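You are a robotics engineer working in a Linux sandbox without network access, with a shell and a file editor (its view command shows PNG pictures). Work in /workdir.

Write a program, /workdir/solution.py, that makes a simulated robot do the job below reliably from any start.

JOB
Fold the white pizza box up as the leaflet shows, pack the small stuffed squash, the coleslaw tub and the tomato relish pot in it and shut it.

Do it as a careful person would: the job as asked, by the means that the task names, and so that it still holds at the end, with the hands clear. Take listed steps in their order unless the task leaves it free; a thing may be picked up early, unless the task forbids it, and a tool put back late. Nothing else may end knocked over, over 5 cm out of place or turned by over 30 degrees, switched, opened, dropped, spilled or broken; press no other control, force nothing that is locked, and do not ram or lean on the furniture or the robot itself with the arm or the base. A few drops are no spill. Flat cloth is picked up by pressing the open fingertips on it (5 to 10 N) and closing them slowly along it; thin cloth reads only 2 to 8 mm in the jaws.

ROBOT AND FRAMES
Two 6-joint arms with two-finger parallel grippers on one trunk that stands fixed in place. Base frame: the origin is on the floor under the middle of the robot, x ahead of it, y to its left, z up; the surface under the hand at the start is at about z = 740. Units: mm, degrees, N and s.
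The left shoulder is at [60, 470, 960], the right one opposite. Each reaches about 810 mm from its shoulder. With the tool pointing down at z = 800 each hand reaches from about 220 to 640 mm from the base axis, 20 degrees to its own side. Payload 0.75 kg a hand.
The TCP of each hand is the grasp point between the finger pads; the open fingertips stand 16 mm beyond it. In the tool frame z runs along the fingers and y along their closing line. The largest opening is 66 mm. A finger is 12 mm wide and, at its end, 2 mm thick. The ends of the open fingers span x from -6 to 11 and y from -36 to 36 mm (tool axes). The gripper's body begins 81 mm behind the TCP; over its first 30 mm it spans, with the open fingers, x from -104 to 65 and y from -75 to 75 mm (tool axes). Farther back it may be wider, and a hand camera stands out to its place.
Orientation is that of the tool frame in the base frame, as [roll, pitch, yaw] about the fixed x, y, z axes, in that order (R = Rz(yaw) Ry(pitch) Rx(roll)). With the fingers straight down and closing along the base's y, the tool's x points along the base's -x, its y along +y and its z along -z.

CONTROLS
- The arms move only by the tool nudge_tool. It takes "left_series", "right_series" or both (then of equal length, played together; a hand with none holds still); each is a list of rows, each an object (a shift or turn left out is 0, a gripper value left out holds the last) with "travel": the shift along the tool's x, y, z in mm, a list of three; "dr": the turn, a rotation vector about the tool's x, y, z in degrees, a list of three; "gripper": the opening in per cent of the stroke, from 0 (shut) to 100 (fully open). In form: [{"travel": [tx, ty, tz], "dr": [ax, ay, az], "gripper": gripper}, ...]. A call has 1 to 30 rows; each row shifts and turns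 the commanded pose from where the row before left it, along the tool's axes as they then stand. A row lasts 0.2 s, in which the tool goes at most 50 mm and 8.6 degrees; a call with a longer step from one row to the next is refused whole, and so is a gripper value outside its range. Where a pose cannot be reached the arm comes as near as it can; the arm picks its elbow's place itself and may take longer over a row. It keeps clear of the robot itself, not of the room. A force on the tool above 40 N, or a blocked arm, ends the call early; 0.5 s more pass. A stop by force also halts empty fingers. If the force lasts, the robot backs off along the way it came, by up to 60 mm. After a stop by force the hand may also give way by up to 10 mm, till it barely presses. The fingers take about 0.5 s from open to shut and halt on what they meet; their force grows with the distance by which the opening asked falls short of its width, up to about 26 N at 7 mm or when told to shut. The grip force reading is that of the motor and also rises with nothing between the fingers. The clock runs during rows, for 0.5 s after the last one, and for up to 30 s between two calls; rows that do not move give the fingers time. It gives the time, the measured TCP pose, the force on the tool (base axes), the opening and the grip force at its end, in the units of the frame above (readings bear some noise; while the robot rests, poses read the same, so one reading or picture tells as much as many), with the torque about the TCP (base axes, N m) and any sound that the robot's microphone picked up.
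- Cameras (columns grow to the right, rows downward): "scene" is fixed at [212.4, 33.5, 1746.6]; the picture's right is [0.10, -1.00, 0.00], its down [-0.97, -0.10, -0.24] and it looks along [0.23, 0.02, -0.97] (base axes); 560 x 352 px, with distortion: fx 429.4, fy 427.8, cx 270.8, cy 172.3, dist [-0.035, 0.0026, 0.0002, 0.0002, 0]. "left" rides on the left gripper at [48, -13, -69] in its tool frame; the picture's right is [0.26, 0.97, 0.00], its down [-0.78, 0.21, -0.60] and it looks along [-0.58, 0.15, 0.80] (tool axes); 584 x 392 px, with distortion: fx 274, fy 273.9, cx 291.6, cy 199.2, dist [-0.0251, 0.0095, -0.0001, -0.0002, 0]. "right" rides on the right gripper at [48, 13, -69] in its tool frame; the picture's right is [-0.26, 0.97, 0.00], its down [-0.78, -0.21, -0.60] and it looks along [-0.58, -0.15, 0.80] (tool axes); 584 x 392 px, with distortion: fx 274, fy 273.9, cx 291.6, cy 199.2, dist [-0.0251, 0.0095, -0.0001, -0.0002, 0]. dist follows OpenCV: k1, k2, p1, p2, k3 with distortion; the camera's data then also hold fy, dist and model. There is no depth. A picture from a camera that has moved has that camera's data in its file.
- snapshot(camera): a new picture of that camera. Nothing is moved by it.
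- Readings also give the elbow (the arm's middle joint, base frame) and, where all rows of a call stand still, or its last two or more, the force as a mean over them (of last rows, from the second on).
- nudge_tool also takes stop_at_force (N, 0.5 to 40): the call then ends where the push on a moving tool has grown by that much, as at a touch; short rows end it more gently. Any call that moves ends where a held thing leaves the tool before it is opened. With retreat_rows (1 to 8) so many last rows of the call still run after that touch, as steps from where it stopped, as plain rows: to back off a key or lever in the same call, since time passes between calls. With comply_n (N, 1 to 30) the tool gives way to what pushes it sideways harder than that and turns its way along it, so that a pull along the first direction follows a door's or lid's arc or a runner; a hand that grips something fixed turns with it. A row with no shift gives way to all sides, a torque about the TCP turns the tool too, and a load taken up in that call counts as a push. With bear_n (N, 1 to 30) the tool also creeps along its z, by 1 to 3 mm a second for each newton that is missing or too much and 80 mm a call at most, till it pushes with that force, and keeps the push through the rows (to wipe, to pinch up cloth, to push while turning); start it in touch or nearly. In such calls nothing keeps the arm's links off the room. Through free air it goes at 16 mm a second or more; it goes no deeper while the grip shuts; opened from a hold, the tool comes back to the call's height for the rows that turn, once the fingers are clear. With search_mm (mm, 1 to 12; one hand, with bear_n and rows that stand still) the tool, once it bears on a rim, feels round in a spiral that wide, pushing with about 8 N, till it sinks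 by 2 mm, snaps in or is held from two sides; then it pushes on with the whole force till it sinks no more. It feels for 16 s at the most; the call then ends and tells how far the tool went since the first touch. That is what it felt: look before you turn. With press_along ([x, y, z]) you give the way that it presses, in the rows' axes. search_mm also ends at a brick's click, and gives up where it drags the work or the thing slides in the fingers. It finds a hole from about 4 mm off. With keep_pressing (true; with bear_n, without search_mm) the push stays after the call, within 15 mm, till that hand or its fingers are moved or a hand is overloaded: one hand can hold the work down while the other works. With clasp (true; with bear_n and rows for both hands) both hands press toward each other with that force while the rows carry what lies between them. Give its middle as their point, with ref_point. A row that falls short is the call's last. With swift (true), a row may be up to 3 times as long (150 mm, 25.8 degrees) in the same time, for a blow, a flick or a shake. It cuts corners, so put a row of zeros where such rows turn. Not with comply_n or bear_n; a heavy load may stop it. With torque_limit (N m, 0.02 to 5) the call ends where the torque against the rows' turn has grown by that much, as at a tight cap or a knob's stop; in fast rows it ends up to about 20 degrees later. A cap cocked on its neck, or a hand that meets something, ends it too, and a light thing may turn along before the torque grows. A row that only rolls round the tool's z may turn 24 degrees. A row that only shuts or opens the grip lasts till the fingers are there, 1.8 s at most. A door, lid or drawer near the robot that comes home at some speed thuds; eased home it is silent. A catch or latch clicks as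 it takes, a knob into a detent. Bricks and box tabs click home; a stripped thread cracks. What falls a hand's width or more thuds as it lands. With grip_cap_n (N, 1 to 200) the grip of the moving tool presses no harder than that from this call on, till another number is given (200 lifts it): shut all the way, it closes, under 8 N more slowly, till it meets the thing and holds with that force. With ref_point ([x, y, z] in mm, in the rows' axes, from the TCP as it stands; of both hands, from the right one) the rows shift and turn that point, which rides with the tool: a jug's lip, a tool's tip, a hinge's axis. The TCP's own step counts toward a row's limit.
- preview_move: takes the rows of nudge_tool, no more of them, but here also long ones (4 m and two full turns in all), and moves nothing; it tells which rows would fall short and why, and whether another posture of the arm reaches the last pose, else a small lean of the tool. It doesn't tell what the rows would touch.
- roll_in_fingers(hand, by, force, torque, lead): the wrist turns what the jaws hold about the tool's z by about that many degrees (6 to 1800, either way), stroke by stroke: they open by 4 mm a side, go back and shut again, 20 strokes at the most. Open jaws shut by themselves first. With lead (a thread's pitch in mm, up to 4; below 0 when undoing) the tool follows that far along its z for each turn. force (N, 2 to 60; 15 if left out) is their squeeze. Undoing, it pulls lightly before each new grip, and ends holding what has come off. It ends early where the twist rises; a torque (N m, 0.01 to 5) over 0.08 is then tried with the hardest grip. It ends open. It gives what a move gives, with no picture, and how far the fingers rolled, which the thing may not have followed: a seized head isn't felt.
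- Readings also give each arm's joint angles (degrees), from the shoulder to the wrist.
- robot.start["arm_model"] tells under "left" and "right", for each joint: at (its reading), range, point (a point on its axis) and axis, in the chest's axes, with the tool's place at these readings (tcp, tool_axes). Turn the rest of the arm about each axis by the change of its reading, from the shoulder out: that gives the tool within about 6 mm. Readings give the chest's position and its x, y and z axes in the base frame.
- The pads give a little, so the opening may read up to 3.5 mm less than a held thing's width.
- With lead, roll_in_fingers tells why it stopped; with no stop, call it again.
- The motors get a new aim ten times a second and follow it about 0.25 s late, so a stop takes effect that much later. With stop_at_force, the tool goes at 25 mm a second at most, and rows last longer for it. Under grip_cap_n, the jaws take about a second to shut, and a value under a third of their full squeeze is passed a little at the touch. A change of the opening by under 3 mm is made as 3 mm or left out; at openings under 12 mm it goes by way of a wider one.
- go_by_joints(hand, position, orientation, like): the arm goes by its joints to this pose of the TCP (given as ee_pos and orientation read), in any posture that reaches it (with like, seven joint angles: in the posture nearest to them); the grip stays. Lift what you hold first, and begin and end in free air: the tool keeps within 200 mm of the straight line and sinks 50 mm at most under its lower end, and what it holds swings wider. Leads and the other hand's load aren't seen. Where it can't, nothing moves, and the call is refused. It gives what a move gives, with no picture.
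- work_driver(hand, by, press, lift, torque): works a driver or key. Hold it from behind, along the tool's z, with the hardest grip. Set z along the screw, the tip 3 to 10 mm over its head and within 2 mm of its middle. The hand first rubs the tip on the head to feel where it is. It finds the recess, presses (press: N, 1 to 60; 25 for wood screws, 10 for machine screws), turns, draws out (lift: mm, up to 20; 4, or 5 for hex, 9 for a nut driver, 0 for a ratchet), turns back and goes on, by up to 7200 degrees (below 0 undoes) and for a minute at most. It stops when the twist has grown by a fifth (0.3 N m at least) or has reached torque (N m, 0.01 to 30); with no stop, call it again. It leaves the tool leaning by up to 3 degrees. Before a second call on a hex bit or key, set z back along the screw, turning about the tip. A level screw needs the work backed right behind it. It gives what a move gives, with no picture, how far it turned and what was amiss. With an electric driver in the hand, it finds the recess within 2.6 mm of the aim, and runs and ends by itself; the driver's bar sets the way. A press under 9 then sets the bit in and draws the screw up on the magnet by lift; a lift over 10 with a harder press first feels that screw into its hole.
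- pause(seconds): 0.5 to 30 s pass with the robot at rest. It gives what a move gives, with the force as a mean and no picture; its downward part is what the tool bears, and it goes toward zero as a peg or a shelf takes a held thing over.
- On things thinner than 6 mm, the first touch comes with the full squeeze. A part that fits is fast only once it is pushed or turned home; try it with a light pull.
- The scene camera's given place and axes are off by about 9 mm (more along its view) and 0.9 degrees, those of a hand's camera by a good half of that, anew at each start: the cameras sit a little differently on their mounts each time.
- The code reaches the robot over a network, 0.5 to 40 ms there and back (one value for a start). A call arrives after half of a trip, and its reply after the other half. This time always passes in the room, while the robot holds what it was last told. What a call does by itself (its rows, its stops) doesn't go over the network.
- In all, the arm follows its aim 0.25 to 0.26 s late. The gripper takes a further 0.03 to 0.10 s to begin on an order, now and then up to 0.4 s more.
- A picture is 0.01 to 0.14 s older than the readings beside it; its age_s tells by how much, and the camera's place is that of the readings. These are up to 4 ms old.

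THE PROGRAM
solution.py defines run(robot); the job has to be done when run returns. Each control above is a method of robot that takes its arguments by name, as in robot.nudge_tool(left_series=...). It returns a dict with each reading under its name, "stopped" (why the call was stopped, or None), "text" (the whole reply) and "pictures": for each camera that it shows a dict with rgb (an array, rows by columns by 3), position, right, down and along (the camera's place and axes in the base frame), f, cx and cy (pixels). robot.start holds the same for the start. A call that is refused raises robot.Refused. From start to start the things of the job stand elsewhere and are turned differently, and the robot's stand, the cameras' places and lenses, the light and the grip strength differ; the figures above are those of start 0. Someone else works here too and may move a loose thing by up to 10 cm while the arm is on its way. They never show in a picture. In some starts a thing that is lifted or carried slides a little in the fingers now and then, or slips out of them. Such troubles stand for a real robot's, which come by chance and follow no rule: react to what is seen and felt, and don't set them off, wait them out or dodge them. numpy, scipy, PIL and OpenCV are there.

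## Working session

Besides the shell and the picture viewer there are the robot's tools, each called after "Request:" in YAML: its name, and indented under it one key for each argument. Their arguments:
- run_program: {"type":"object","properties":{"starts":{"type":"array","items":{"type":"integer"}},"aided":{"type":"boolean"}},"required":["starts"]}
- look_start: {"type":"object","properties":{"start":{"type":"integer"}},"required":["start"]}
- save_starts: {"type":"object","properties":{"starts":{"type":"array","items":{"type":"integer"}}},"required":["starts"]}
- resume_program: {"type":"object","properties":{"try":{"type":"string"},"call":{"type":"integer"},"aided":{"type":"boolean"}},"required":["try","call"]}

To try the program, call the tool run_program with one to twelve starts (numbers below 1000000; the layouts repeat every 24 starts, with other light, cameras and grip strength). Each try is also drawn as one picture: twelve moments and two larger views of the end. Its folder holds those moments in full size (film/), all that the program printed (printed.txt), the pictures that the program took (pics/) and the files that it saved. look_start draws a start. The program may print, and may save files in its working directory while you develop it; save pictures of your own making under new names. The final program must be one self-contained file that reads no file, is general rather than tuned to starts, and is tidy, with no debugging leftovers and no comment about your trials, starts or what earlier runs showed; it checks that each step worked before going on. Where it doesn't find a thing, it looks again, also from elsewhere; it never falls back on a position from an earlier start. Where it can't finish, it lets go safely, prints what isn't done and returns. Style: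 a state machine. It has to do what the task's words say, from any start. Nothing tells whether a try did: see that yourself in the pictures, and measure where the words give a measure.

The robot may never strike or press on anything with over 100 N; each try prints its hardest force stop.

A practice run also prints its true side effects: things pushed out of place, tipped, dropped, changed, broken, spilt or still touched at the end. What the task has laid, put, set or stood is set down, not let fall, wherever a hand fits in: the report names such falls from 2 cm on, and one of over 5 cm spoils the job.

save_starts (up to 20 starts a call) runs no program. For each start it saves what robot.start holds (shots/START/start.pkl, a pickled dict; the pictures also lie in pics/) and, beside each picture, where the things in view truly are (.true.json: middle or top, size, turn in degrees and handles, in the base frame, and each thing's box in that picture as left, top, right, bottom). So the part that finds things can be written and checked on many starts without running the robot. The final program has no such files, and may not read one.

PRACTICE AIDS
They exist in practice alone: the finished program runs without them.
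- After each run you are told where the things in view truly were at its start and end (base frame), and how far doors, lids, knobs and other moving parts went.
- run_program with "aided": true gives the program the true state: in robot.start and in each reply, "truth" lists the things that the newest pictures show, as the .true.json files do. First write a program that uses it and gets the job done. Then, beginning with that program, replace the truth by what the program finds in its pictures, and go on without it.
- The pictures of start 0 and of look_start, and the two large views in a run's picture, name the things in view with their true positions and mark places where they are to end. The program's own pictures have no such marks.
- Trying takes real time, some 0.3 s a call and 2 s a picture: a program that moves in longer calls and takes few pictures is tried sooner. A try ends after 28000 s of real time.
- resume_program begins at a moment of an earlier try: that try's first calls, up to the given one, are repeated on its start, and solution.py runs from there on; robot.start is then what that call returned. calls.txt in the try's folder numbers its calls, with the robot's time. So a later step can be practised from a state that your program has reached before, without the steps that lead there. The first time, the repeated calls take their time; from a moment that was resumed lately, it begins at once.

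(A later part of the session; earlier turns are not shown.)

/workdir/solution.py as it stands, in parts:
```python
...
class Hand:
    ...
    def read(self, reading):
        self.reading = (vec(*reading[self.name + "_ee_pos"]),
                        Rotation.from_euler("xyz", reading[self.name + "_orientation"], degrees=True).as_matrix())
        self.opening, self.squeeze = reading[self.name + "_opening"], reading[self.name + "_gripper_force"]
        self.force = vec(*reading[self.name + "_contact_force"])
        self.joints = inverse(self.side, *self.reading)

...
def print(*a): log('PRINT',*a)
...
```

```bash
cd /workdir; grep -n "^class Stroke" -A125 src/g_fold.py
```

```text
31:class Stroke(Step):
32-    """The open fingers straddle a crease: the inner one holds the card down, the outer one takes the panel's edge up."""
33-    PRESS, STEEPEST, DEEPEST = 25, 47, 46
34-    ASIDE, LOW = 6, 20  # a panel that looks lower than this may be lying flat
35-
36-    def __init__(self, crease, along, finger):
37-        panel = PANELS[crease.panel]
38-        self.crease, self.finger = crease, finger
39-        self.out, self.axis = panel.out, np.cross(panel.out, Z)
40-        self.middle = panel.crease + along * self.axis + Z * CARD / 2
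41-        self.inset = 14  # of the inner fingertip, from the crease
42-        self.keys, self.spots = {1: [self.way(-7, OPEN, aside=self.ASIDE / 2)]}, [self.middle + self.out * (crease.length + 5)]
43-        self.inset = 40
44-        self.keys[1] += [self.way(0, OPEN, up=75), self.way(24, 50), self.way(self.STEEPEST, 40)]
45-
46-    @classmethod
47-    def options(cls, crease):
48-        return [cls(crease, along, finger) for along in crease.places for finger in (1, -1)]
49-
50-    def way(self, tilt, width, press=0, up=0, aside=0, grip=None):
51-        return Way(self.middle + self.out * (aside - self.inset) + Z * up, turn(self.axis * tilt) @ frame(-Z, self.out * self.finger),
52-                   width, -self.finger, -Z * press - self.out * 2 * (press > 20), grip)
53-
54-    def widest(self, rest):
55-        """The inset at which the outer finger just clears the edge of a panel at this angle."""
56-        return OPEN - self.crease.length * (1 if rest < self.LOW else cosd(rest) - .1 * sind(rest))
57-
58-    def best_inset(self, box):
59-        return min(self.widest(box.angles[self.crease.panel]) - 4, self.DEEPEST)
60-
61-    def span(self, angle, tilt):
62-        """The opening with the panel at this angle and its edge on the outer finger, which tapers."""
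63-        length, inset = self.crease.length, self.inset
64-        height = length * sind(angle - tilt) - inset * sind(tilt)
65-        return inset * cosd(tilt) + length * cosd(angle - tilt) - .1 * height + CARD / 2 * abs(sind(angle - tilt))
66-
67-    def carried(self, rest, tilt):
68-        """The panel's angle if its edge stays where it first met the outer finger."""
69-        return tilt + np.degrees(np.arcsin(np.minimum(1, self.inset * sind(tilt) / self.crease.length + sind(rest))))
70-
71-    def carry_out(self, work):
72-        hand, crease = work.right, self.crease
73-        self.inset = self.best_inset(work.box)
74-        work.approach(hand, self.way(0, OPEN, up=work.ceiling(), aside=self.ASIDE))
75-        level = self.land(work)
76-        rest = work.box.angles[crease.panel]
77-        if crease.sweep and rest > 52:
78-            reached = self.sweep(work, *crease.sweep)
79-            for ear in set(crease.beside) & set(EARS.values()) if crease in SIDE_CREASES else ():
80-                work.box = work.box.bent(ear, -9, 5)  # splayed by the floor
81-        else:
82-            reached = self.bend(work, rest, level)
83-        self.straighten(work, rest)
84-        work.expect(crease.panel, max(rest, .58 * (reached - 8)), crease.beside)
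85-        work.withdraw(hand, [self.way(3, OPEN), self.way(3, OPEN, up=5, aside=-4),
86-                             self.way(0, OPEN, up=work.ceiling() + 10, aside=-4)], [crease.panel])
87-        if work.box.angles[crease.panel] < min(rest + 3, crease.rest):
88-            raise Setback("the card did not come up")
89-
90-    def land(self, work):
91-        """Set the inner fingertip down and check where; returns the tilt at which the stroke begins."""
92-        hand, aside = work.right, self.ASIDE
93-        for _ in range(3):
94-            rest, self.inset = work.box.angles[self.crease.panel], self.best_inset(work.box)
95-            if rest < self.LOW:
96-                work.home_in(hand, work.placed([self.way(-2, OPEN, up=16, aside=aside), self.way(-7, OPEN, up=11)]))
97-                level = self.rock(work)
98-            else:
99-                work.home_in(hand, work.placed([self.way(0, OPEN, up=10, aside=aside), self.way(0, OPEN, up=6)]))
100-                work.touch(hand, self.way(0, OPEN, 16))
101-                work.see(hand, [HELD])
102-                level = 0
103-            self.inset = (self.middle - work.box.local(hand.tip(-self.finger))) @ self.out
104-            if 4 < self.inset < self.widest(work.box.angles[self.crease.panel]) + 1 and (rest >= self.LOW or level < -.6):
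105-                return self.load(work, level, rest < self.LOW)
106-            work.move(hand, work.placed([self.way(0, OPEN), self.way(0, OPEN, up=10)]))
107-            aside = 0
108-        raise Setback("the fingers do not come down across the crease")
109-
110-    def rock(self, work):
111-        """Touch the table with the outer fingertip and the card with the inner; returns the tilt at which both touch."""
112-        hand = work.right
113-        work.bear(hand, work.placed([self.way(-7, OPEN, up=5), self.way(-7, OPEN, 20, up=5)]))
114-        on_table = hand.joints
115-        work.bear(hand, work.placed([self.way(1, OPEN, 20)]))
116-        hand.raised(TABLE + CARD - hand.tip(-self.finger)[2])
117-        work.see(hand, [HELD])
118-        return np.degrees((hand.tip(self.finger, on_table)[2] - hand.tip(-self.finger)[2]) / OPEN)
119-
120-    def tilt(self, work):
121-        along = work.right.pose()[1][:, 2] @ work.box.axes
122-        return atand(along @ self.out, -along[2])
123-
124-    def load(self, work, level, flat):
125-        """Bear on the card, with the outer fingertip right down if the panel is flat; returns the tilt to ask for."""
126-        asked = level
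127-        work.bear(work.right, work.placed([self.way(asked, OPEN, self.PRESS)]))
128-        for _ in range(2):
129-            if flat and self.tilt(work) > level + .4:
130-                asked -= min(self.tilt(work) - level, 1.5)
131-                work.bear(work.right, work.placed([self.way(asked, OPEN, self.PRESS)]))
132-        return asked
133-
134-    def bend(self, work, rest, level):
135-        """Pinch the edge and lean inward about the inner fingertip; returns about how far the panel got."""
136-        hand, goal = work.right, self.crease.goal
137-        steepest, squeeze = self.crease.first if rest < 7 else (self.STEEPEST, self.crease.squeeze)
138-        tilts, slack = np.arange(10, steepest + 1), np.clip(self.inset, 6, 11)
139-        top = tilts[min(np.searchsorted(self.carried(rest, tilts), goal), len(tilts) - 1)]
140-        ways = []
141-        for tilt in np.linspace(level, top, 10):
142-            angle = min(goal, self.carried(rest, tilt), tilt + max(45, rest + (goal - top - rest) * tilt / top))
143-            width = self.span(angle, tilt)
144-            ways.append(self.way(tilt, width - 2 * bool(ways), self.PRESS, grip=max(width - slack, self.span(goal, tilt) - 3)))
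145-        work.bear(hand, work.placed(ways[:1] * 3), grip_cap_n=squeeze * (1 + .1 * min(work.setbacks, 2)))
146-        if rest < 7:  # the outer finger only gets to the edge while its tip comes off the table
147-            work.bear(hand, work.placed([self.way(level + more, ways[0].width - 2, self.PRESS, grip=ways[0].grip)
148-                                         for more in np.linspace(.5, 3, 6)]), each=6)
149-        went_on = work.bear(hand, work.placed(ways[1:4]))
150-        if rest < self.LOW and hand.squeeze < 2:
151-            return rest  # the edge has slipped from the finger
152-        if not (went_on and work.bear(hand, work.placed(ways[4:]))):
153-            return (rest + angle) / 2
154-        if goal > 100 and angle > top + 42:
155-            widths = np.linspace(hand.opening, self.span(goal, top), 5)[[1, 2, 3, 4, 4]]
156-            work.move(hand, work.placed([self.way(top, width, self.PRESS) for width in widths]), swing=6, grip_cap_n=14)
```

```bash
cd /workdir; ./build.sh; wc solution.py; cat src/a_geom.py src/b_arm.py
```

```text
  2544  15962 131933 solution.py
"""Fold the pizza box, pack the food into it and shut it.

The box is followed with a hinged model that is fitted to the edges in the pictures.
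The right hand folds, the left hand packs, and both tuck the lid's wings in.
Lengths are in mm, angles in degrees and forces in N.
"""
import collections
import copy
import itertools
from typing import NamedTuple

import cv2
import numpy as np
from scipy.optimize import least_squares
from scipy.sparse import csgraph, csr_matrix
from scipy.spatial import ConvexHull, cKDTree
from scipy.spatial.transform import Rotation

X, Y, Z = np.eye(3)
NOWHERE = np.zeros(3)
TABLE = 740.0


class Setback(Exception):
    """A step could not be carried out; it may be tried again."""


# ---------------------------------------------------------------- geometry

def sind(a):
    return np.sin(np.radians(a))


def cosd(a):
    return np.cos(np.radians(a))


def atand(y, x):
    return np.degrees(np.arctan2(y, x))


def vec(*values):
    return np.array(values, float)


def norm(v):
    return np.linalg.norm(v, axis=-1)


def unit(v):
    return np.asarray(v, float) / norm(v)[..., None]


def wrap(a):
    return (a + 180) % 360 - 180


def turn(rotvec):
    return Rotation.from_rotvec(np.array(rotvec, float), degrees=True).as_matrix()


def rotvec(matrix):
    return Rotation.from_matrix(matrix).as_rotvec(degrees=True)


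def about(axis, angle):
    """Rotation about the x, y or z axis (0, 1, 2) by an angle or an array of angles."""
    c, s = cosd(angle), sind(angle)
    i, j = (axis + 1) % 3, (axis + 2) % 3
    matrix = np.zeros(np.shape(c) + (3, 3))
    matrix[..., axis, axis] = 1
    matrix[..., i, i] = matrix[..., j, j] = c
    matrix[..., j, i], matrix[..., i, j] = s, -s
    return matrix


def squared_up(matrix):
    u, _, v = np.linalg.svd(matrix)
    return u @ v


def frame(along, closing):
    """Tool orientation with the fingers along one direction, closing along the other."""
    z = unit(along)
    y = unit(np.asarray(closing, float) - z * (z @ closing))
    return np.column_stack([np.cross(y, z), y, z])


def lean(heading, tilt):
    """Tool orientation with the camera facing a heading and the fingers tilted toward it."""
    ahead = vec(cosd(heading), sind(heading), 0)
    return frame(ahead * sind(tilt) - Z * cosd(tilt), np.cross(Z, ahead))


# ---------------------------------------------------------------- arms

OPEN = 66.0
UPPER_ARM, FOREARM, HAND_LENGTH, ELBOW_OFFSET = 305.94, 300.0, 200.0, 11.31
SHOULDER = {1: vec(60, -470, 960), -1: vec(60, 470, 960)}
JOINT_LOW = vec(-174, -103, 25, -174, 8, -174)
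JOINT_HIGH = vec(174, 69, 176, 174, 125, 174)
BACKLASH = vec(.14, .66, .4, .1, .2, .15)
COMPLIANCE = vec(.8, .17, .3, .6, .25, 1.5)  # degrees per N m
PLATFORM_FRONT, PLATFORM_TOP = 172.0, 842.0
HULL = np.array([(x, y * s, z) for x, y, z in [(3, 36, 15), (0, 49, -30), (0, 58, -55), (0, 76, -81), (40, 53, -81),
                                                (57, 10, -81), (-40, 53, -81), (-104, 35, -105), (-104, 35, -160),
                                                (70, 50, -160)] for s in (-1, 1)], float)


def off_platform(points):
    """How far points are from the platform that the robot stands on."""
    return np.maximum(points[..., 0] - PLATFORM_FRONT, 3 * (points[..., 2] - PLATFORM_TOP))


def fingertip(finger, width):
    """End of a finger (+1 or -1 along the tool's y, 0 midway) in the tool frame."""
    return vec(3.1, finger * width / 2, 14.6)


def nominal_mount(side):
    """Place and axes (right, down, along) of a hand's camera in the tool frame."""
    axes = np.array([[-.259 * side, .966, 0], [-.776, -.208 * side, -.596], [-.576, -.154 * side, .803]])
    return vec(48, 13 * side, -69), squared_up(axes.T)


class Way(NamedTuple):
    """A waypoint: where a fingertip is to be, and how the hand stands and pushes there."""
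    point: np.ndarray
    axes: np.ndarray
    width: float = OPEN
    finger: int = 0
    push: np.ndarray = NOWHERE
    grip: float = None  # the opening to ask for, where it is less than the width held

    def tcp(self):
        return self.point - self.axes @ fingertip(self.finger, self.width)

    def shifted(self, by):
        return self._replace(point=self.point + by)

    def placed(self, box):
        """This waypoint of the box's frame in the room."""
        return self._replace(point=box.at(*self.point), axes=box.axes @ self.axes, push=box.axes @ self.push)


def elbow_of(side, q):
    return SHOULDER[side] + UPPER_ARM * (about(2, side * q[0]) @ about(1, q[1] + ELBOW_OFFSET))[..., 2]


def forward(side, joints):
    q = np.moveaxis(joints, -1, 0)
    forearm = about(2, side * q[0]) @ about(1, q[1] + q[2])
    axes = forearm @ about(2, side * q[3]) @ about(1, q[4]) @ about(2, side * q[5])
    return elbow_of(side, q) + FOREARM * forearm[..., 2] + HAND_LENGTH * axes[..., 2], axes


def inverse(side, tcp, axes):
    """Joint angles for a pose or an array of poses; out of reach, the elbow comes out straight."""
    wrist = tcp - HAND_LENGTH * axes[..., 2] - SHOULDER[side]
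    waist = atand(wrist[..., 1], wrist[..., 0])
    c = np.clip((norm(wrist) ** 2 - UPPER_ARM ** 2 - FOREARM ** 2) / (2 * UPPER_ARM * FOREARM), -1, 1)
    bend = np.degrees(np.arccos(c))
    upper = atand(norm(wrist[..., :2]), wrist[..., 2]) - atand(FOREARM * sind(bend), UPPER_ARM + FOREARM * c)
    m = np.swapaxes(about(2, waist) @ about(1, upper + bend), -1, -2) @ axes
    return np.stack([side * waist, upper - ELBOW_OFFSET, bend + ELBOW_OFFSET,
                     side * atand(m[..., 1, 2], m[..., 0, 2]),
                     np.degrees(np.arccos(np.clip(m[..., 2, 2], -1, 1))),
                     side * atand(m[..., 2, 1], -m[..., 2, 0])], -1)


def sag(side, q, push):
    """How far the joints must be driven on for the fingertips to push with this force."""
    tcp = forward(side, q)[0]
    levers = np.array([forward(side, q + step)[0] - tcp for step in np.eye(6) * .01])
    return COMPLIANCE * (levers @ push) / 1000 / np.radians(.01)


class Aim(NamedTuple):
    """What a hand has been told."""
    joints: np.ndarray
    sent: tuple
    width: float
    grip: float
    play: np.ndarray = np.zeros(6)
    sag: np.ndarray = np.zeros(6)
    push: np.ndarray = NOWHERE


class Hand:
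    """One arm: its readings, its calibration and the rows that take it along waypoints."""

    def __init__(self, name, reading):
        self.name = name
        self.side = 1 if name == "right" else -1
        self.camera = nominal_mount(self.side)
        self.offsets, self.shift = np.zeros(6), NOWHERE
        self.calibrated = False
        self.amends, self.twist = NOWHERE, np.eye(3)  # what the last picture or touch adds to the calibration
        self.caution = 0  # reach that is given up after moves have fallen short
        self.read(reading)
        self.restart()

    def read(self, reading):
        self.reading = (vec(*reading[self.name + "_ee_pos"]),
                        Rotation.from_euler("xyz", reading[self.name + "_orientation"], degrees=True).as_matrix())
        self.opening, self.squeeze = reading[self.name + "_opening"], reading[self.name + "_gripper_force"]
        self.force = vec(*reading[self.name + "_contact_force"])
        self.joints = inverse(self.side, *self.reading)

    def restart(self):
        """After a stop the robot takes the measured pose as its command."""
        self.aim = Aim(self.joints, self.reading, self.opening, self.opening)
        self.bias, self.bias_known = np.zeros(6), np.zeros(6, bool)

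    def pose(self, joints=None):
        tcp, axes = forward(self.side, (self.joints if joints is None else joints) + self.offsets)
        return tcp + self.shift + self.amends, self.twist @ axes

    def solve(self, tcp, axes):
        return inverse(self.side, tcp - self.shift - self.amends, self.twist.T @ axes) - self.offsets

    def spare(self, tcps, axes):
        """About how many mm the joints have to spare along a row of poses, or along each of many rows."""
        q = self.solve(tcps, axes)
        read_tcps, read_axes = forward(self.side, q)
        spare = np.minimum(np.minimum(q - JOINT_LOW, JOINT_HIGH - q) * [3, 6, 1.7, 2, 2, 2],
                           off_platform(read_tcps[..., None, :] + HULL @ np.swapaxes(read_axes, -1, -2)).min(-1)[..., None] - 2)
        wrist = q[..., 4] * np.exp(1j * np.radians(q[..., 3]))  # it must not pass through straight between two poses
        bend = np.abs(wrist[..., :-1, None] + np.diff(wrist)[..., None] * [.25, .5, .75]).min((-2, -1), initial=90)
        flips = np.abs(np.diff(q, axis=-2)).max((-2, -1), initial=0) > 150
        return np.minimum(spare.min((-2, -1)), 4 * (bend - JOINT_LOW[4])) - self.caution - 500 * flips

    def within_reach(self, way):
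        """The waypoint, drawn toward the shoulder as far as the arm's length demands."""
        inward = unit((SHOULDER[self.side] - way.point) * [1, 1, 0])
        nearer = (way.shifted(inward * by) for by in range(0, 150, 6))
        return next((near for near in nearer if self.solve(near.tcp(), near.axes)[2] > JOINT_LOW[2] + 2), way)

    def parking(self, eye=None, sights=None):
        """Where the hand waits: before its shoulder, unless the arm would hide these points from a camera there."""
        def hidden(way):
            elbow = elbow_of(self.side, self.solve(way.tcp(), way.axes))
            arm = np.linspace([SHOULDER[self.side], elbow, way.point], [elbow, *[way.point + Z * HAND_LENGTH] * 2], 8)
            return np.mean(norm(np.cross(arm.reshape(-1, 1, 3) - eye, unit(sights - eye))).min(0) < 65)

        usual, inward = (Way(vec(x, -y * self.side, 990), lean(0, 0)) for x, y in ((330, 540), (240, 255)))
        return inward if eye is not None and hidden(inward) + .1 < hidden(usual) else usual

    def raised(self, by):
        """The hand has turned out to be so much higher than was thought."""
        self.amends = self.amends + Z * by

    def tip(self, finger=0, joints=None):
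        tcp, axes = self.pose(joints)
        return tcp + axes @ fingertip(finger, self.opening)

    def here(self):
        """The present aim as a waypoint."""
        tcp, axes = self.pose(self.aim.joints)
        return Way(tcp + axes @ fingertip(0, self.aim.width), axes, self.aim.width,
                   grip=self.aim.grip if self.aim.grip < self.aim.width - 3 else None)

    def calibrate(self, sightings, box, known):
        """Fit the joints' offsets to pairs of joint readings and fits of a box that lay still.

        Returns that box, or None, and the pairs that agree. Unless its place is known, it is taken to lie where the
        readings put it on average.
        """
        if len(sightings) < 3:
            return None, []
        relative = [(fit.box.local(fit.view.pivot), fit.box.axes.T @ fit.view.axes @ self.camera[1].T, 1 / max(fit.blur, 1.5))
                    for _, fit in sightings]
        read = np.mean([forward(self.side, joints)[0] for joints, _ in sightings], 0)

        def misfit(x):
            there, poses = box.moved(x[9:11], x[11]), [forward(self.side, joints + x[:6]) for joints, _ in sightings]
            errors = [weight * np.append(there.at(*tcp) - pose[0] - x[6:9], 3 * rotvec(there.axes @ axes @ pose[1].T))
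                      for (tcp, axes, weight), pose in zip(relative, poses)]
            away = np.mean([tcp for tcp, _ in poses], 0) + x[6:9] - read
            return np.concatenate([*errors, x[:6] / [1.5, 3, 3, 3, 3, 4], x[6:9] / 20, x[9:] * [1, 1, 4] if known else away[:2]])

        result = least_squares(misfit, np.zeros(12), loss="soft_l1", f_scale=1.5)
        strays = norm(result.fun[:6 * len(sightings)].reshape(-1, 6))
        if strays.max() > 7:
            return self.calibrate([sightings[index] for index in np.argsort(strays)[:-1]], box, known)
        self.offsets, self.shift, self.calibrated = result.x[:6], result.x[6:9], True
        self.amends, self.twist = NOWHERE, np.eye(3)
        return box.moved(result.x[9:11], result.x[11]), sightings

    def learn_bias(self, gain=.6):
        """At rest in free air, what the joints lag by beyond their play is added to later commands."""
        if norm(self.force) < 9:
            lag, taken_up = inverse(self.side, *self.aim.sent) - self.joints - self.bias, np.abs(self.aim.play) > .95 * BACKLASH
            play = np.where(taken_up, self.aim.play, np.clip(lag, -BACKLASH, BACKLASH))
            self.bias = self.bias + np.where(self.bias_known, gain, 1) * (lag - play)
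            self.bias_known = self.bias_known | taken_up
            self.shed_creep()

    def shed_creep(self):
        """To keep up a push, the robot shifts its command in height. That shift holds in any posture, unlike the joints' lag."""
        tcp, axes = forward(self.side, self.joints + self.bias)
        crept = Z * (tcp - self.reading[0])[2]
        self.bias = inverse(self.side, tcp - crept, axes) - self.joints
        self.aim = self.aim._replace(sent=(self.aim.sent[0] - crept, self.aim.sent[1]))

    def close_in(self):
        """Have the next row drive the joints through their play to the aim."""
        self.learn_bias(1)
        short = self.aim.joints - self.joints
        self.aim = self.aim._replace(play=np.where(np.abs(short) > BACKLASH / 6 + .03, np.sign(short) * BACKLASH, self.aim.play))

    def settle(self, push):
        """Take the pose that the hand has got to as its aim, and what it was told beyond that as this push."""
        self.aim = self.aim._replace(joints=self.joints, width=self.opening, push=push, sag=sag(self.side, self.joints, push))
        self.bias = inverse(self.side, *self.aim.sent) - self.joints - self.aim.play - self.aim.sag

    def rows(self, ways, step, swing):
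        """Rows for the waypoints, each with the aim that holds after it."""
        aim, due, rows = self.aim, self.aim.grip, []
        for way in ways:
            start, (tcp, axes) = aim, self.pose(aim.joints)
            spin, point = rotvec(axes.T @ way.axes), tcp + axes @ fingertip(way.finger, aim.width)
            loaded = np.any(way.push) or np.any(aim.push)
            count = max(norm(way.tcp() - tcp) / step, norm(spin) / swing, norm(way.push - aim.push) / 7,
                        abs(way.width - aim.width) / (11 if loaded else OPEN), 1)
            count = int(np.ceil(count - 1e-6))
            for u in np.arange(1, count + 1) / count:
                target = Way(point + u * (way.point - point), axes @ turn(spin * u),
                             start.width + u * (way.width - start.width), way.finger,
                             (1 - u) * start.push + u * way.push)
                row, aim = self._row(aim, target)
                aim = self._with_grip(row, aim, due if way.grip is None else way.grip, 3)
                due = target.width if way.grip is None else way.grip
                rows.append((row, aim))
        row = {"travel": [0, 0, 0]}
        aim = self._with_grip(row, aim, due, 2)
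        return rows + [(row, aim)] * ("gripper" in row)

    def _row(self, aim, way):
        """One row, with the joints' play and sag under the push added to the command."""
        q = self.solve(way.tcp(), way.axes)
        beyond = np.maximum(JOINT_LOW - q, q - JOINT_HIGH)
        if np.any((beyond > 0) & (beyond > np.maximum(JOINT_LOW - aim.joints, aim.joints - JOINT_HIGH) + .2)):
            raise Setback(f"the {self.name} arm does not reach there")
        give = sag(self.side, q, way.push) if np.any(way.push) else np.zeros(6)
        play = np.clip(aim.play + 1.5 * (q - aim.joints), -BACKLASH, BACKLASH)
        play = np.clip(play + 1.5 * (give - aim.sag), -BACKLASH, BACKLASH)
        tcp, axes = forward(self.side, q + give + play + self.bias)
        sent_tcp, sent_axes = aim.sent
        travel, spin = sent_axes.T @ (tcp - sent_tcp), rotvec(sent_axes.T @ axes)
        excess = max(1, norm(spin) / 8.5, norm(travel) / 49)
        travel, spin = travel / excess, spin / excess
        sent = sent_tcp + sent_axes @ travel, sent_axes @ turn(spin)
        return {"travel": travel.tolist(), "dr": spin.tolist()}, Aim(q, sent, way.width, aim.grip, play, give, way.push)

    @staticmethod
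    def _with_grip(row, aim, opening, least):
        opening = OPEN if opening > OPEN - 3.5 else max(opening, 0)
        if abs(opening - aim.grip) < least:
            return aim
        row["gripper"] = float(100 * opening / OPEN)
        return aim._replace(grip=opening)


class Body:
    """Both hands and the robot's calls."""

    def __init__(self, robot):
        self.robot = robot
        self.left, self.right = Hand("left", robot.start), Hand("right", robot.start)
        self.hands = {-1: self.left, 1: self.right}
        self.heard, self.overloaded = "", False

    def _take(self, reply):
        for hand in self.hands.values():
            hand.read(reply)
        self.overloaded = "force" in (reply["stopped"] or "")
        self.heard += "".join(line for line in reply["text"].splitlines() if line.startswith("heard"))

    def wait(self, seconds):
        self._take(self.robot.pause(seconds=seconds))

    def picture(self, camera):
        return self.robot.snapshot(camera=camera)["pictures"][camera]

    def go(self, paths, step=35, swing=8, free=False, **options):
        """Take each hand along its waypoints; tells whether the move ran to its end."""
        series = {hand: hand.rows(ways, step, swing) for hand, ways in paths.items()}
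        length = max(map(len, series.values()))
        for rows in series.values():
            rows += [({"travel": [0, 0, 0]}, rows[-1][1])] * (length - len(rows))
        for first in range(0, length, 30):
            parts = {hand: rows[first:first + 30] for hand, rows in series.items()}
            reply = self.robot.nudge_tool(**{hand.name + "_series": [row for row, _ in rows]
                                             for hand, rows in parts.items()}, **options)
            self._take(reply)
            for hand, rows in parts.items():
                hand.aim = rows[-1][1]
            fell_short = "out of reach" in reply["text"]
            if reply["stopped"] or fell_short:
                for hand in parts:
                    hand.restart()
                    hand.caution += 4 * fell_short
                if fell_short:
                    raise Setback("a move fell short")
                return False
        if free:
            for hand in series:
                hand.learn_bias()
        return True

    def move(self, hand, ways, **options):
        return self.go({hand: ways}, **options)

    def bear(self, hand, ways, each=3, **options):
        """Waypoints under load, a few to a call, with the robot keeping up the downward push."""
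        for first in range(0, len(ways), each):
            part = ways[first:first + each]
            press = -part[-1].push[2]
            keep = {"bear_n": float(press - 4), "press_along": (-part[len(part) // 2].axes[2]).tolist()}
            if not self.move(hand, part, swing=6, **(keep if press >= 18 and hand.aim.push[2] < -12 else {}), **options):
                return False
        return True

    def glide(self, hand, ways, **options):
        """A move through free air, which nothing should stop."""
        if not self.move(hand, ways, free=True, **options):
            raise Setback(f"the {hand.name} hand met something")

    def home_in(self, hand, ways, within=1.5, **options):
        """Glide along the waypoints and take out what the hand then stands beside the last one."""
        self.glide(hand, ways, **options)
        for _ in range(2):
            if norm((hand.pose()[0] - ways[-1].tcp()) * [1, 1, .5]) > within and norm(hand.force) < 9:
                hand.close_in()
                self.move(hand, ways[-1:])

    def route(self, hand, way, height):
        """Waypoints up to a height above the table, over by the joints, and down to the waypoint."""
        start = hand.here()
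        ends = [hand.within_reach(w.shifted(Z * max(0, TABLE + height - w.point[2]))) for w in (start, way)]
        first, last = (np.clip(hand.solve(w.tcp(), w.axes), JOINT_LOW + 1, JOINT_HIGH - 1) for w in ends)
        ways = []
        for u in np.linspace(0, 1, int(np.abs(last - first).max() / 20) + 2):
            tcp, axes = hand.pose(first + u * (last - first))
            point = tcp + axes @ fingertip(0, 0)
            point[2] = max(point[2], min(ends[0].point[2], ends[1].point[2]) - 5)
            ways.append(hand.within_reach(start._replace(point=point, axes=axes)))
        return ways + [way]

    def travel(self, hand, way, height=80):
        if norm(hand.tip(way.finger) - way.point) > 60:
            hand.amends, hand.twist = NOWHERE, np.eye(3)
        self.glide(hand, self.route(hand, way, height) + [way], step=45)

    def park(self, hands, height, *sight):
        """Draw hands back, clear of the work."""
        spots = {hand: hand.parking(*sight) for hand in hands}
        paths = {hand: self.route(hand, way, height) for hand, way in spots.items() if norm(hand.tip() - way.point) > 40}
        if paths and not self.go(paths, step=45, free=True):
            raise Setback("a hand met something")

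    def let_go(self):
        """Open the hands that are down at the work and draw them up out of it."""
        for hand in self.hands.values():
            way = hand.here()._replace(grip=None)
            if way.point[2] < TABLE + 230:
                opened = way._replace(width=min(OPEN, hand.opening + 25))
                back = opened.shifted(-30 * way.axes[:, 2])
                try:
                    self.move(hand, [opened, opened, back, back.shifted(Z * 70), back.shifted(Z * 70)._replace(width=OPEN)], step=20)
                except (Setback, self.robot.Refused):
                    hand.restart()
```

```bash
cd /workdir; grep -n -i "start [0-9]\|run [0-9]\|trial\|debug\|TODO\|earlier\|truth\|open(\|pickle\|import os\|hook" solution.py | head; python3 - <<'E'
import ast,re,collections
s=open('/workdir/solution.py').read(); t=ast.parse(s)
names=collections.Counter(re.findall(r'[A-Za-z_]\w*',s))
for n in ast.walk(t):
    if isinstance(n,(ast.FunctionDef,ast.ClassDef)) and names[n.name]<2: print('unused',n.name)
    if isinstance(n,ast.Name) and isinstance(n.ctx,ast.Store) and names[n.id]<2: print('unused var',n.id,n.lineno)
    if isinstance(n,ast.Attribute) and isinstance(n.ctx,ast.Store) and names[n.attr]<2: print('unused attr',n.attr,n.lineno)
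print(max(len(l) for l in s.split('\n')))
E
grep -n "print(" solution.py
```

```text
unused var LID_LENGTH 480
142
2433:                print(f"Not done: the job got no further than '{state.replace('_', ' ')}'.")
2439:                print(f"{state.replace('_', ' ')}: {trouble}")
2539:        print("The box is folded, packed and shut.")
```

```bash
cd /workdir; grep -n "LID_LENGTH" src/*.py dev/*.py | cut -c1-200; sed -n 474,486p solution.py
```

```text
src/c_card.py:7:LID_X, LID_LENGTH = 97.3, 163.1
dev/core.py:480:LID_X, LID_LENGTH = 97.3, 163.1


# ---------------------------------------------------------------- the box

CARD = 2.8
SIDE_X, WALL_Y, EAR_Y, WALL = 101.5, 86.6, 83.3, 49.0
LID_X, LID_LENGTH = 97.3, 163.1
(BASE, NEAR_SIDE, FAR_SIDE, NEAR_FRONT_EAR, FAR_FRONT_EAR, NEAR_BACK_EAR, FAR_BACK_EAR,
 FRONT, TOP, INNER, BACK, LID, NEAR_WING, FAR_WING, FLAP) = range(15)
SIDES = {-1: NEAR_SIDE, 1: FAR_SIDE}
WINGS = {-1: NEAR_WING, 1: FAR_WING}
EARS = {(-1, 1): NEAR_FRONT_EAR, (1, 1): FAR_FRONT_EAR, (-1, -1): NEAR_BACK_EAR, (1, -1): FAR_BACK_EAR}
```

```bash
cd /workdir; sed -i 's/^LID_X, LID_LENGTH = 97.3, 163.1/LID_X = 97.3/' src/c_card.py; ./build.sh; python3 -c "import solution" ; cp solution.py sol_123.py; rm -rf src_123; cp -r src src_123; tail -5 solution.py
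```

```text
        return "done"


def run(robot):
    Job(robot).run()
```

Request:
run_program:
  starts: [155,156,157,158,159,160,161,162,163,164,165,166]

```text
start 155: the program ran to its end; ended at 1019 s after 630 calls; force stops 0; side effects: none; picture: runs/123_start155/film.png
truly, at the start (base frame, mm): white pizza box middle [427.0, -154.0, 741.0], turned 176.0 degrees; small stuffed squash middle [672.0, 142.0, 768.0], turned -87.0 degrees; white pizza box inside top [426.0, -156.0, 743.0], turned 176.0 degrees; coleslaw tub middle [552.0, 136.0, 769.0], turned -87.0 degrees; tomato relish pot middle [475.0, 132.0, 765.0], turned -87.0 degrees; white pizza box right side middle [301.0, -145.0, 741.0], turned to 0.0 degrees (shut 90.0, open 0.0); white pizza box right front ear middle [309.0, -33.0, 741.0], turned to -0.0 degrees (shut 90.0, open 0.0); white pizza box right back ear middle [293.0, -255.0, 741.0], turned to 0.0 degrees (shut 90.0, open 0.0); white pizza box front wall middle [435.0, -43.0, 741.0], turned to -0.0 degrees (shut 90.0, open 0.0); white pizza box wall top middle [437.0, -15.0, 741.0], turned to -0.0 degrees (shut 90.0, open 0.0); white pizza box back wall middle [418.0, -265.0, 741.0], turned to -0.0 degrees (shut 90.0, open 0.0); white pizza box inner wall middle [439.0, 12.0, 741.0], turned to -0.0 degrees (shut 90.0, open 0.0); white pizza box left side middle [552.0, -164.0, 741.0], turned to 0.0 degrees (shut 90.0, open 0.0); white pizza box right lid wing middle [294.0, -365.0, 741.0], turned to 0.0 degrees (shut 90.0, open 0.0); white pizza box left front ear middle [561.0, -52.0, 741.0], turned to -0.0 degrees (shut 90.0, open 0.0); white pizza box lid middle [410.0, -371.0, 741.0], turned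 to 0.0 degrees (shut 90.0, open 0.0)
truly, at the end (base frame, mm): white pizza box middle [404.0, -109.0, 741.0], turned 127.0 degrees; small stuffed squash middle [367.0, -79.0, 761.0], turned 127.0 degrees; white pizza box inside top [403.0, -110.0, 743.0], turned 127.0 degrees; coleslaw tub middle [448.0, -124.0, 762.0], turned -128.0 degrees; tomato relish pot middle [395.0, -166.0, 758.0], turned 165.0 degrees; white pizza box left back ear middle [386.0, -216.0, 765.0], turned to 97.8 degrees (shut 90.0, open 0.0)
truly, parts that move: white pizza box right side turns from 90 (shut) to 0 (open) degrees: 0 at the start, 0 to 147.2 on the way, 91.2 at the end; white pizza box right front ear turns from 90 (shut) to 0 (open) degrees: -0 at the start, -25.9 to 125.6 on the way, 89.6 at the end; white pizza box right back ear turns from 90 (shut) to 0 (open) degrees: 0 at the start, -26.3 to 169.5 on the way, 96.2 at the end; white pizza box front wall turns from 90 (shut) to 0 (open) degrees: -0 at the start, -0.2 to 90.6 on the way, 89.4 at the end; white pizza box wall top turns from 90 (shut) to 0 (open) degrees: -0 at the start, -0 to 135.4 on the way, 85 at the end; white pizza box back wall turns from 90 (shut) to 0 (open) degrees: -0 at the start, -0.9 to 90.7 on the way, 89.2 at the end; white pizza box inner wall turns from 90 (shut) to 0 (open) degrees: -0 at the start, -2.3 to 109.3 on the way, 94.2 at the end; white pizza box left side turns from 90 (shut) to 0 (open) degrees: 0 at the start, 0 to 146.4 on the way, 91.1 at the end
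pack: the coleslaw tub is not quite where it was
The box is folded, packed and shut.

start 156: the program ran to its end; ended at 1035 s after 620 calls; force stops 1, the hardest at 40 N; side effects: none; picture: runs/123_start156/film.png
truly, at the start (base frame, mm): white pizza box middle [422.0, -164.0, 741.0], turned -180.0 degrees; small stuffed squash middle [593.0, 152.0, 768.0], turned -86.0 degrees; white pizza box inside top [422.0, -165.0, 743.0], turned -180.0 degrees; coleslaw tub middle [473.0, 145.0, 769.0], turned -86.0 degrees; tomato relish pot middle [396.0, 140.0, 765.0], turned -86.0 degrees; white pizza box right front ear middle [296.0, -52.0, 741.0], turned to -0.0 degrees (shut 90.0, open 0.0); white pizza box right side middle [296.0, -164.0, 741.0], turned to -0.0 degrees (shut 90.0, open 0.0); white pizza box front wall middle [422.0, -53.0, 741.0], turned to -0.0 degrees (shut 90.0, open 0.0); white pizza box wall top middle [421.0, -25.0, 741.0], turned to -0.0 degrees (shut 90.0, open 0.0); white pizza box right back ear middle [296.0, -275.0, 741.0], turned to 0.0 degrees (shut 90.0, open 0.0); white pizza box inner wall middle [421.0, 3.0, 741.0], turned to -0.0 degrees (shut 90.0, open 0.0); white pizza box back wall middle [422.0, -275.0, 741.0], turned to -0.0 degrees (shut 90.0, open 0.0); cherry cheese board middle [518.0, 147.0, 745.0], turned -86.0 degrees; white pizza box left front ear middle [548.0, -51.0, 741.0], turned to -0.0 degrees (shut 90.0, open 0.0); white pizza box left side middle [548.0, -163.0, 741.0], turned to 0.0 degrees (shut 90.0, open 0.0); white pizza box right lid wing middle [306.0, -385.0, 741.0], turned to 0.0 degrees (shut 90.0, open 0.0)
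truly, at the end (base frame, mm): white pizza box middle [435.0, -137.0, 741.0], turned 119.0 degrees; small stuffed squash middle [402.0, -103.0, 761.0], turned 119.0 degrees; white pizza box inside top [433.0, -138.0, 743.0], turned 119.0 degrees; coleslaw tub middle [479.0, -160.0, 762.0], turned 141.0 degrees; tomato relish pot middle [423.0, -195.0, 758.0], turned 81.0 degrees; white pizza box left back ear middle [400.0, -240.0, 765.0], turned to 96.3 degrees (shut 90.0, open 0.0); white pizza box left lid wing middle [480.0, -224.0, 770.0], turned to 88.1 degrees (shut 90.0, open 0.0); white pizza box left side middle [483.0, -226.0, 766.0], turned to 91.1 degrees (shut 90.0, open 0.0); white pizza box back wall middle [359.0, -179.0, 766.0], turned to 90.1 degrees (shut 90.0, open 0.0)
truly, parts that move: white pizza box right front ear turns from 90 (shut) to 0 (open) degrees: -0 at the start, -24.3 to 123.7 on the way, 89.6 at the end; white pizza box right side turns from 90 (shut) to 0 (open) degrees: -0 at the start, -0 to 146.6 on the way, 90.4 at the end; white pizza box front wall turns from 90 (shut) to 0 (open) degrees: -0 at the start, -0.2 to 90.5 on the way, 89.4 at the end; white pizza box wall top turns from 90 (shut) to 0 (open) degrees: -0 at the start, -0 to 138.4 on the way, 88.5 at the end; white pizza box right back ear turns from 90 (shut) to 0 (open) degrees: 0 at the start, -24.6 to 171.2 on the way, 97.4 at the end; white pizza box inner wall turns from 90 (shut) to 0 (open) degrees: -0 at the start, -2.6 to 107.2 on the way, 90.7 at the end; white pizza box back wall turns from 90 (shut) to 0 (open) degrees: -0 at the start, -0.9 to 90.7 on the way, 90.1 at the end; white pizza box left front ear turns from 90 (shut) to 0 (open) degrees: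 -0 at the start, -28.7 to 119.9 on the way, 89.6 at the end
The box is folded, packed and shut.

start 157: the program ran to its end; ended at 1004 s after 609 calls; force stops 0; side effects: none; picture: runs/123_start157/film.png
truly, at the start (base frame, mm): white pizza box middle [411.0, -48.0, 741.0], turned -157.0 degrees; small stuffed squash middle [504.0, 229.0, 768.0], turned -86.0 degrees; white pizza box inside top [412.0, -50.0, 743.0], turned -157.0 degrees; coleslaw tub middle [385.0, 221.0, 769.0], turned -86.0 degrees; tomato relish pot middle [308.0, 216.0, 765.0], turned -86.0 degrees; white pizza box right side middle [295.0, -97.0, 741.0], turned to 0.0 degrees (shut 90.0, open 0.0); white pizza box right back ear middle [338.0, -199.0, 741.0], turned to 0.0 degrees (shut 90.0, open 0.0); white pizza box back wall middle [454.0, -151.0, 741.0], turned to -0.0 degrees (shut 90.0, open 0.0); white pizza box right front ear middle [252.0, 7.0, 741.0], turned to -0.0 degrees (shut 90.0, open 0.0); white pizza box front wall middle [368.0, 54.0, 741.0], turned to -0.0 degrees (shut 90.0, open 0.0); white pizza box wall top middle [357.0, 80.0, 741.0], turned to -0.0 degrees (shut 90.0, open 0.0); white pizza box right lid wing middle [390.0, -297.0, 741.0], turned to 0.0 degrees (shut 90.0, open 0.0); white pizza box inner wall middle [347.0, 105.0, 741.0], turned to -0.0 degrees (shut 90.0, open 0.0); cherry cheese board middle [430.0, 224.0, 745.0], turned -86.0 degrees; white pizza box left side middle [528.0, 0.0, 741.0], turned to 0.0 degrees (shut 90.0, open 0.0); white pizza box lid middle [495.0, -249.0, 741.0], turned to 0.0 degrees (shut 90.0, open 0.0)
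truly, at the end (base frame, mm): white pizza box middle [392.0, -143.0, 741.0], turned 121.0 degrees; small stuffed squash middle [359.0, -110.0, 761.0], turned 121.0 degrees; white pizza box inside top [390.0, -144.0, 743.0], turned 121.0 degrees; coleslaw tub middle [429.0, -165.0, 762.0], turned 87.0 degrees; tomato relish pot middle [376.0, -198.0, 758.0], turned 135.0 degrees; checked napkin middle [553.0, -704.0, 760.0], its own corners [[645.0, -662.0, 741.0], [606.0, -754.0, 741.0], [567.0, -821.0, 756.0], [455.0, -581.0, 741.0]], 31% lying open; white pizza box left back ear middle [360.0, -248.0, 765.0], turned to 94.3 degrees (shut 90.0, open 0.0); white pizza box left lid wing middle [440.0, -228.0, 769.0], turned to 88.0 degrees (shut 90.0, open 0.0); white pizza box left side middle [444.0, -229.0, 766.0], turned to 91.1 degrees (shut 90.0, open 0.0); cherry cheese board middle [430.0, 224.0, 745.0], turned -86.0 degrees; white pizza box back wall middle [317.0, -187.0, 766.0], turned to 89.7 degrees (shut 90.0, open 0.0)
truly, parts that move: white pizza box right side turns from 90 (shut) to 0 (open) degrees: 0 at the start, 0 to 148 on the way, 90.2 at the end; white pizza box right back ear turns from 90 (shut) to 0 (open) degrees: 0 at the start, -27.8 to 172 on the way, 97.5 at the end; white pizza box back wall turns from 90 (shut) to 0 (open) degrees: -0 at the start, -0.8 to 90.6 on the way, 89.7 at the end; white pizza box right front ear turns from 90 (shut) to 0 (open) degrees: -0 at the start, -27.8 to 123.7 on the way, 89.6 at the end; white pizza box front wall turns from 90 (shut) to 0 (open) degrees: -0 at the start, -0.2 to 90.5 on the way, 89.4 at the end; white pizza box wall top turns from 90 (shut) to 0 (open) degrees: -0 at the start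, -0 to 139.9 on the way, 90.7 at the end; white pizza box right lid wing turns from 90 (shut) to 0 (open) degrees: 0 at the start, 0 to 93.1 on the way, 87.9 at the end; white pizza box inner wall turns from 90 (shut) to 0 (open) degrees: -0 at the start, -2.1 to 104.6 on the way, 88.5 at the end
The box is folded, packed and shut.

start 158: the program ran to its end; ended at 1104 s after 686 calls; force stops 1, the hardest at 40 N; side effects: none; picture: runs/123_start158/film.png
truly, at the start (base frame, mm): white pizza box middle [392.0, -203.0, 741.0], turned 169.0 degrees; small stuffed squash middle [360.0, 106.0, 768.0], turned 83.0 degrees; white pizza box inside top [391.0, -204.0, 743.0], turned 169.0 degrees; coleslaw tub middle [479.0, 91.0, 769.0], turned 83.0 degrees; tomato relish pot middle [555.0, 81.0, 765.0], turned 83.0 degrees; cherry cheese board middle [434.0, 96.0, 745.0], turned 83.0 degrees; white pizza box right side middle [268.0, -179.0, 741.0], turned to 0.0 degrees (shut 90.0, open 0.0); white pizza box right front ear middle [289.0, -69.0, 741.0], turned to -0.0 degrees (shut 90.0, open 0.0); white pizza box front wall middle [413.0, -93.0, 741.0], turned to -0.0 degrees (shut 90.0, open 0.0); white pizza box wall top middle [418.0, -66.0, 741.0], turned to -0.0 degrees (shut 90.0, open 0.0); white pizza box inner wall middle [423.0, -39.0, 741.0], turned to -0.0 degrees (shut 90.0, open 0.0); white pizza box right back ear middle [247.0, -288.0, 741.0], turned to 0.0 degrees (shut 90.0, open 0.0); white pizza box back wall middle [371.0, -312.0, 741.0], turned to -0.0 degrees (shut 90.0, open 0.0); white pizza box left side middle [516.0, -226.0, 741.0], turned to 0.0 degrees (shut 90.0, open 0.0); white pizza box left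 front ear middle [537.0, -116.0, 741.0], turned to -0.0 degrees (shut 90.0, open 0.0); white pizza box left back ear middle [494.0, -335.0, 741.0], turned to 0.0 degrees (shut 90.0, open 0.0)
truly, at the end (base frame, mm): white pizza box middle [370.0, -150.0, 741.0], turned 116.0 degrees; small stuffed squash middle [340.0, -114.0, 761.0], turned -64.0 degrees; white pizza box inside top [369.0, -151.0, 743.0], turned 116.0 degrees; coleslaw tub middle [371.0, -188.0, 762.0], turned 67.0 degrees; tomato relish pot middle [421.0, -172.0, 758.0], turned -33.0 degrees; white pizza box left back ear middle [328.0, -252.0, 765.0], turned to 93.1 degrees (shut 90.0, open 0.0); white pizza box left side middle [414.0, -241.0, 766.0], turned to 91.1 degrees (shut 90.0, open 0.0); white pizza box back wall middle [292.0, -187.0, 766.0], turned to 89.3 degrees (shut 90.0, open 0.0); pizza box leaflet middle [682.0, -355.0, 873.0], turned -101.0 degrees; white pizza box lid middle [365.0, -152.0, 790.0], turned to 91.2 degrees (shut 90.0, open 0.0)
truly, parts that move: white pizza box right side turns from 90 (shut) to 0 (open) degrees: 0 at the start, 0 to 148.1 on the way, 91.1 at the end; white pizza box right front ear turns from 90 (shut) to 0 (open) degrees: -0 at the start, -27.8 to 123.4 on the way, 89.6 at the end; white pizza box front wall turns from 90 (shut) to 0 (open) degrees: -0 at the start, -0.2 to 90.5 on the way, 89.4 at the end; white pizza box wall top turns from 90 (shut) to 0 (open) degrees: -0 at the start, -0 to 139.5 on the way, 89.1 at the end; white pizza box inner wall turns from 90 (shut) to 0 (open) degrees: -0 at the start, -2.5 to 109.2 on the way, 90.1 at the end; white pizza box right back ear turns from 90 (shut) to 0 (open) degrees: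 0 at the start, -27.9 to 172 on the way, 93.1 at the end; white pizza box back wall turns from 90 (shut) to 0 (open) degrees: -0 at the start, -0.9 to 90.6 on the way, 89.3 at the end; white pizza box left side turns from 90 (shut) to 0 (open) degrees: 0 at the start, 0 to 148.5 on the way, 91.1 at the end
pack: the squash is not where it was
pack: some of the food is not to be seen
The box is folded, packed and shut.

start 159: the program ran to its end; ended at 1080 s after 685 calls; force stops 1, the hardest at 40 N; side effects: none; picture: runs/123_start159/film.png
truly, at the start (base frame, mm): white pizza box middle [427.0, -47.0, 741.0], turned -160.0 degrees; small stuffed squash middle [555.0, 247.0, 768.0], turned -105.0 degrees; white pizza box inside top [427.0, -48.0, 743.0], turned -160.0 degrees; coleslaw tub middle [439.0, 277.0, 769.0], turned -105.0 degrees; tomato relish pot middle [365.0, 297.0, 765.0], turned -105.0 degrees; cherry cheese board middle [483.0, 266.0, 745.0], turned -105.0 degrees; white pizza box right side middle [308.0, -90.0, 741.0], turned to 0.0 degrees (shut 90.0, open 0.0); white pizza box right front ear middle [269.0, 15.0, 741.0], turned to -0.0 degrees (shut 90.0, open 0.0); white pizza box front wall middle [388.0, 58.0, 741.0], turned to -0.0 degrees (shut 90.0, open 0.0); white pizza box right back ear middle [347.0, -194.0, 741.0], turned to 0.0 degrees (shut 90.0, open 0.0); white pizza box wall top middle [378.0, 84.0, 741.0], turned to -0.0 degrees (shut 90.0, open 0.0); white pizza box back wall middle [465.0, -151.0, 741.0], turned to -0.0 degrees (shut 90.0, open 0.0); white pizza box inner wall middle [369.0, 110.0, 741.0], turned to -0.0 degrees (shut 90.0, open 0.0); white pizza box left front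 ear middle [506.0, 103.0, 741.0], turned to -0.0 degrees (shut 90.0, open 0.0); white pizza box left side middle [545.0, -3.0, 741.0], turned to 0.0 degrees (shut 90.0, open 0.0); white pizza box right lid wing middle [394.0, -294.0, 741.0], turned to 0.0 degrees (shut 90.0, open 0.0)
truly, at the end (base frame, mm): white pizza box middle [438.0, -133.0, 741.0], turned 119.0 degrees; small stuffed squash middle [420.0, -94.0, 761.0], turned -61.0 degrees; white pizza box inside top [437.0, -133.0, 743.0], turned 119.0 degrees; coleslaw tub middle [484.0, -157.0, 762.0], turned 71.0 degrees; tomato relish pot middle [426.0, -189.0, 758.0], turned 78.0 degrees; checked napkin middle [603.0, -654.0, 760.0], its own corners [[695.0, -612.0, 741.0], [656.0, -704.0, 741.0], [617.0, -771.0, 756.0], [505.0, -532.0, 741.0]], 31% lying open; white pizza box left back ear middle [404.0, -235.0, 765.0], turned to 97.9 degrees (shut 90.0, open 0.0); cherry cheese board middle [483.0, 266.0, 745.0], turned -105.0 degrees; white pizza box left lid wing middle [484.0, -219.0, 768.0], turned to 88.0 degrees (shut 90.0, open 0.0); white pizza box left side middle [487.0, -221.0, 766.0], turned to 91.1 degrees (shut 90.0, open 0.0); white pizza box back wall middle [363.0, -174.0, 766.0], turned to 90.6 degrees (shut 90.0, open 0.0)
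truly, parts that move: white pizza box right side turns from 90 (shut) to 0 (open) degrees: 0 at the start, 0 to 145.4 on the way, 90.1 at the end; white pizza box right front ear turns from 90 (shut) to 0 (open) degrees: -0 at the start, -20.9 to 125.5 on the way, 89.6 at the end; white pizza box front wall turns from 90 (shut) to 0 (open) degrees: -0 at the start, -0.2 to 90.8 on the way, 89.4 at the end; white pizza box right back ear turns from 90 (shut) to 0 (open) degrees: 0 at the start, -21.2 to 172 on the way, 98 at the end; white pizza box wall top turns from 90 (shut) to 0 (open) degrees: -0 at the start, -0.1 to 142.1 on the way, 84.7 at the end; white pizza box back wall turns from 90 (shut) to 0 (open) degrees: -0 at the start, -0.2 to 90.8 on the way, 90.6 at the end; white pizza box inner wall turns from 90 (shut) to 0 (open) degrees: -0 at the start, -2.5 to 103.1 on the way, 94.4 at the end; white pizza box left front ear turns from 90 (shut) to 0 (open) degrees: -0 at the start, -14.5 to 123.9 on the way, 89.6 at the end
pack: the relish pot is not where it was
pack: some of the food is not to be seen
The box is folded, packed and shut.

start 160: the program ran to its end; ended at 1241 s after 716 calls; force stops 0; side effects: none; picture: runs/123_start160/film.png
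truly, at the start (base frame, mm): white pizza box middle [346.0, -91.0, 741.0], turned -173.0 degrees; small stuffed squash middle [453.0, 170.0, 768.0], turned -92.0 degrees; white pizza box inside top [347.0, -93.0, 743.0], turned -173.0 degrees; coleslaw tub middle [333.0, 175.0, 769.0], turned -92.0 degrees; tomato relish pot middle [257.0, 178.0, 765.0], turned -92.0 degrees; white pizza box back wall middle [361.0, -201.0, 741.0], turned to -0.0 degrees (shut 90.0, open 0.0); white pizza box front wall middle [332.0, 19.0, 741.0], turned to -0.0 degrees (shut 90.0, open 0.0); white pizza box right side middle [221.0, -107.0, 741.0], turned to 0.0 degrees (shut 90.0, open 0.0); white pizza box left side middle [472.0, -75.0, 741.0], turned to 0.0 degrees (shut 90.0, open 0.0); white pizza box wall top middle [328.0, 47.0, 741.0], turned to -0.0 degrees (shut 90.0, open 0.0); white pizza box right back ear middle [236.0, -217.0, 741.0], turned to 0.0 degrees (shut 90.0, open 0.0); white pizza box left back ear middle [486.0, -185.0, 741.0], turned to 0.0 degrees (shut 90.0, open 0.0); white pizza box right front ear middle [207.0, 4.0, 741.0], turned to -0.0 degrees (shut 90.0, open 0.0); white pizza box inner wall middle [325.0, 74.0, 741.0], turned to -0.0 degrees (shut 90.0, open 0.0); white pizza box left front ear middle [457.0, 37.0, 741.0], turned to -0.0 degrees (shut 90.0, open 0.0); white pizza box lid middle [374.0, -307.0, 741.0], turned to 0.0 degrees (shut 90.0, open 0.0)
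truly, at the end (base frame, mm): white pizza box middle [366.0, -58.0, 741.0], turned 142.0 degrees; small stuffed squash middle [325.0, -39.0, 761.0], turned 141.0 degrees; white pizza box inside top [365.0, -59.0, 743.0], turned 142.0 degrees; coleslaw tub middle [414.0, -64.0, 762.0], turned 126.0 degrees; tomato relish pot middle [372.0, -115.0, 758.0], turned 126.0 degrees; checked napkin middle [503.0, -754.0, 760.0], its own corners [[595.0, -712.0, 741.0], [556.0, -804.0, 741.0], [517.0, -871.0, 756.0], [404.0, -633.0, 741.0]], 30% lying open; white pizza box left back ear middle [376.0, -166.0, 766.0], turned to 97.4 degrees (shut 90.0, open 0.0)
truly, parts that move: white pizza box back wall turns from 90 (shut) to 0 (open) degrees: -0 at the start, -1.3 to 90.7 on the way, 89.4 at the end; white pizza box front wall turns from 90 (shut) to 0 (open) degrees: -0 at the start, -0.2 to 90.5 on the way, 89.5 at the end; white pizza box right side turns from 90 (shut) to 0 (open) degrees: 0 at the start, 0 to 148 on the way, 91.1 at the end; white pizza box left side turns from 90 (shut) to 0 (open) degrees: 0 at the start, 0 to 149.3 on the way, 90.9 at the end; white pizza box wall top turns from 90 (shut) to 0 (open) degrees: -0 at the start, -0.1 to 146 on the way, 82.2 at the end; white pizza box right back ear turns from 90 (shut) to 0 (open) degrees: 0 at the start, -27.8 to 168.8 on the way, 96.6 at the end; white pizza box left back ear turns from 90 (shut) to 0 (open) degrees: 0 at the start, -32.1 to 170.2 on the way, 97.4 at the end; white pizza box right front ear turns from 90 (shut) to 0 (open) degrees: -0 at the start, -27.8 to 126.3 on the way, 89.6 at the end
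The box is folded, packed and shut.

start 161: the program ran to its end; ended at 1028 s after 643 calls; force stops 1, the hardest at 40 N; side effects: none; picture: runs/123_start161/film.png
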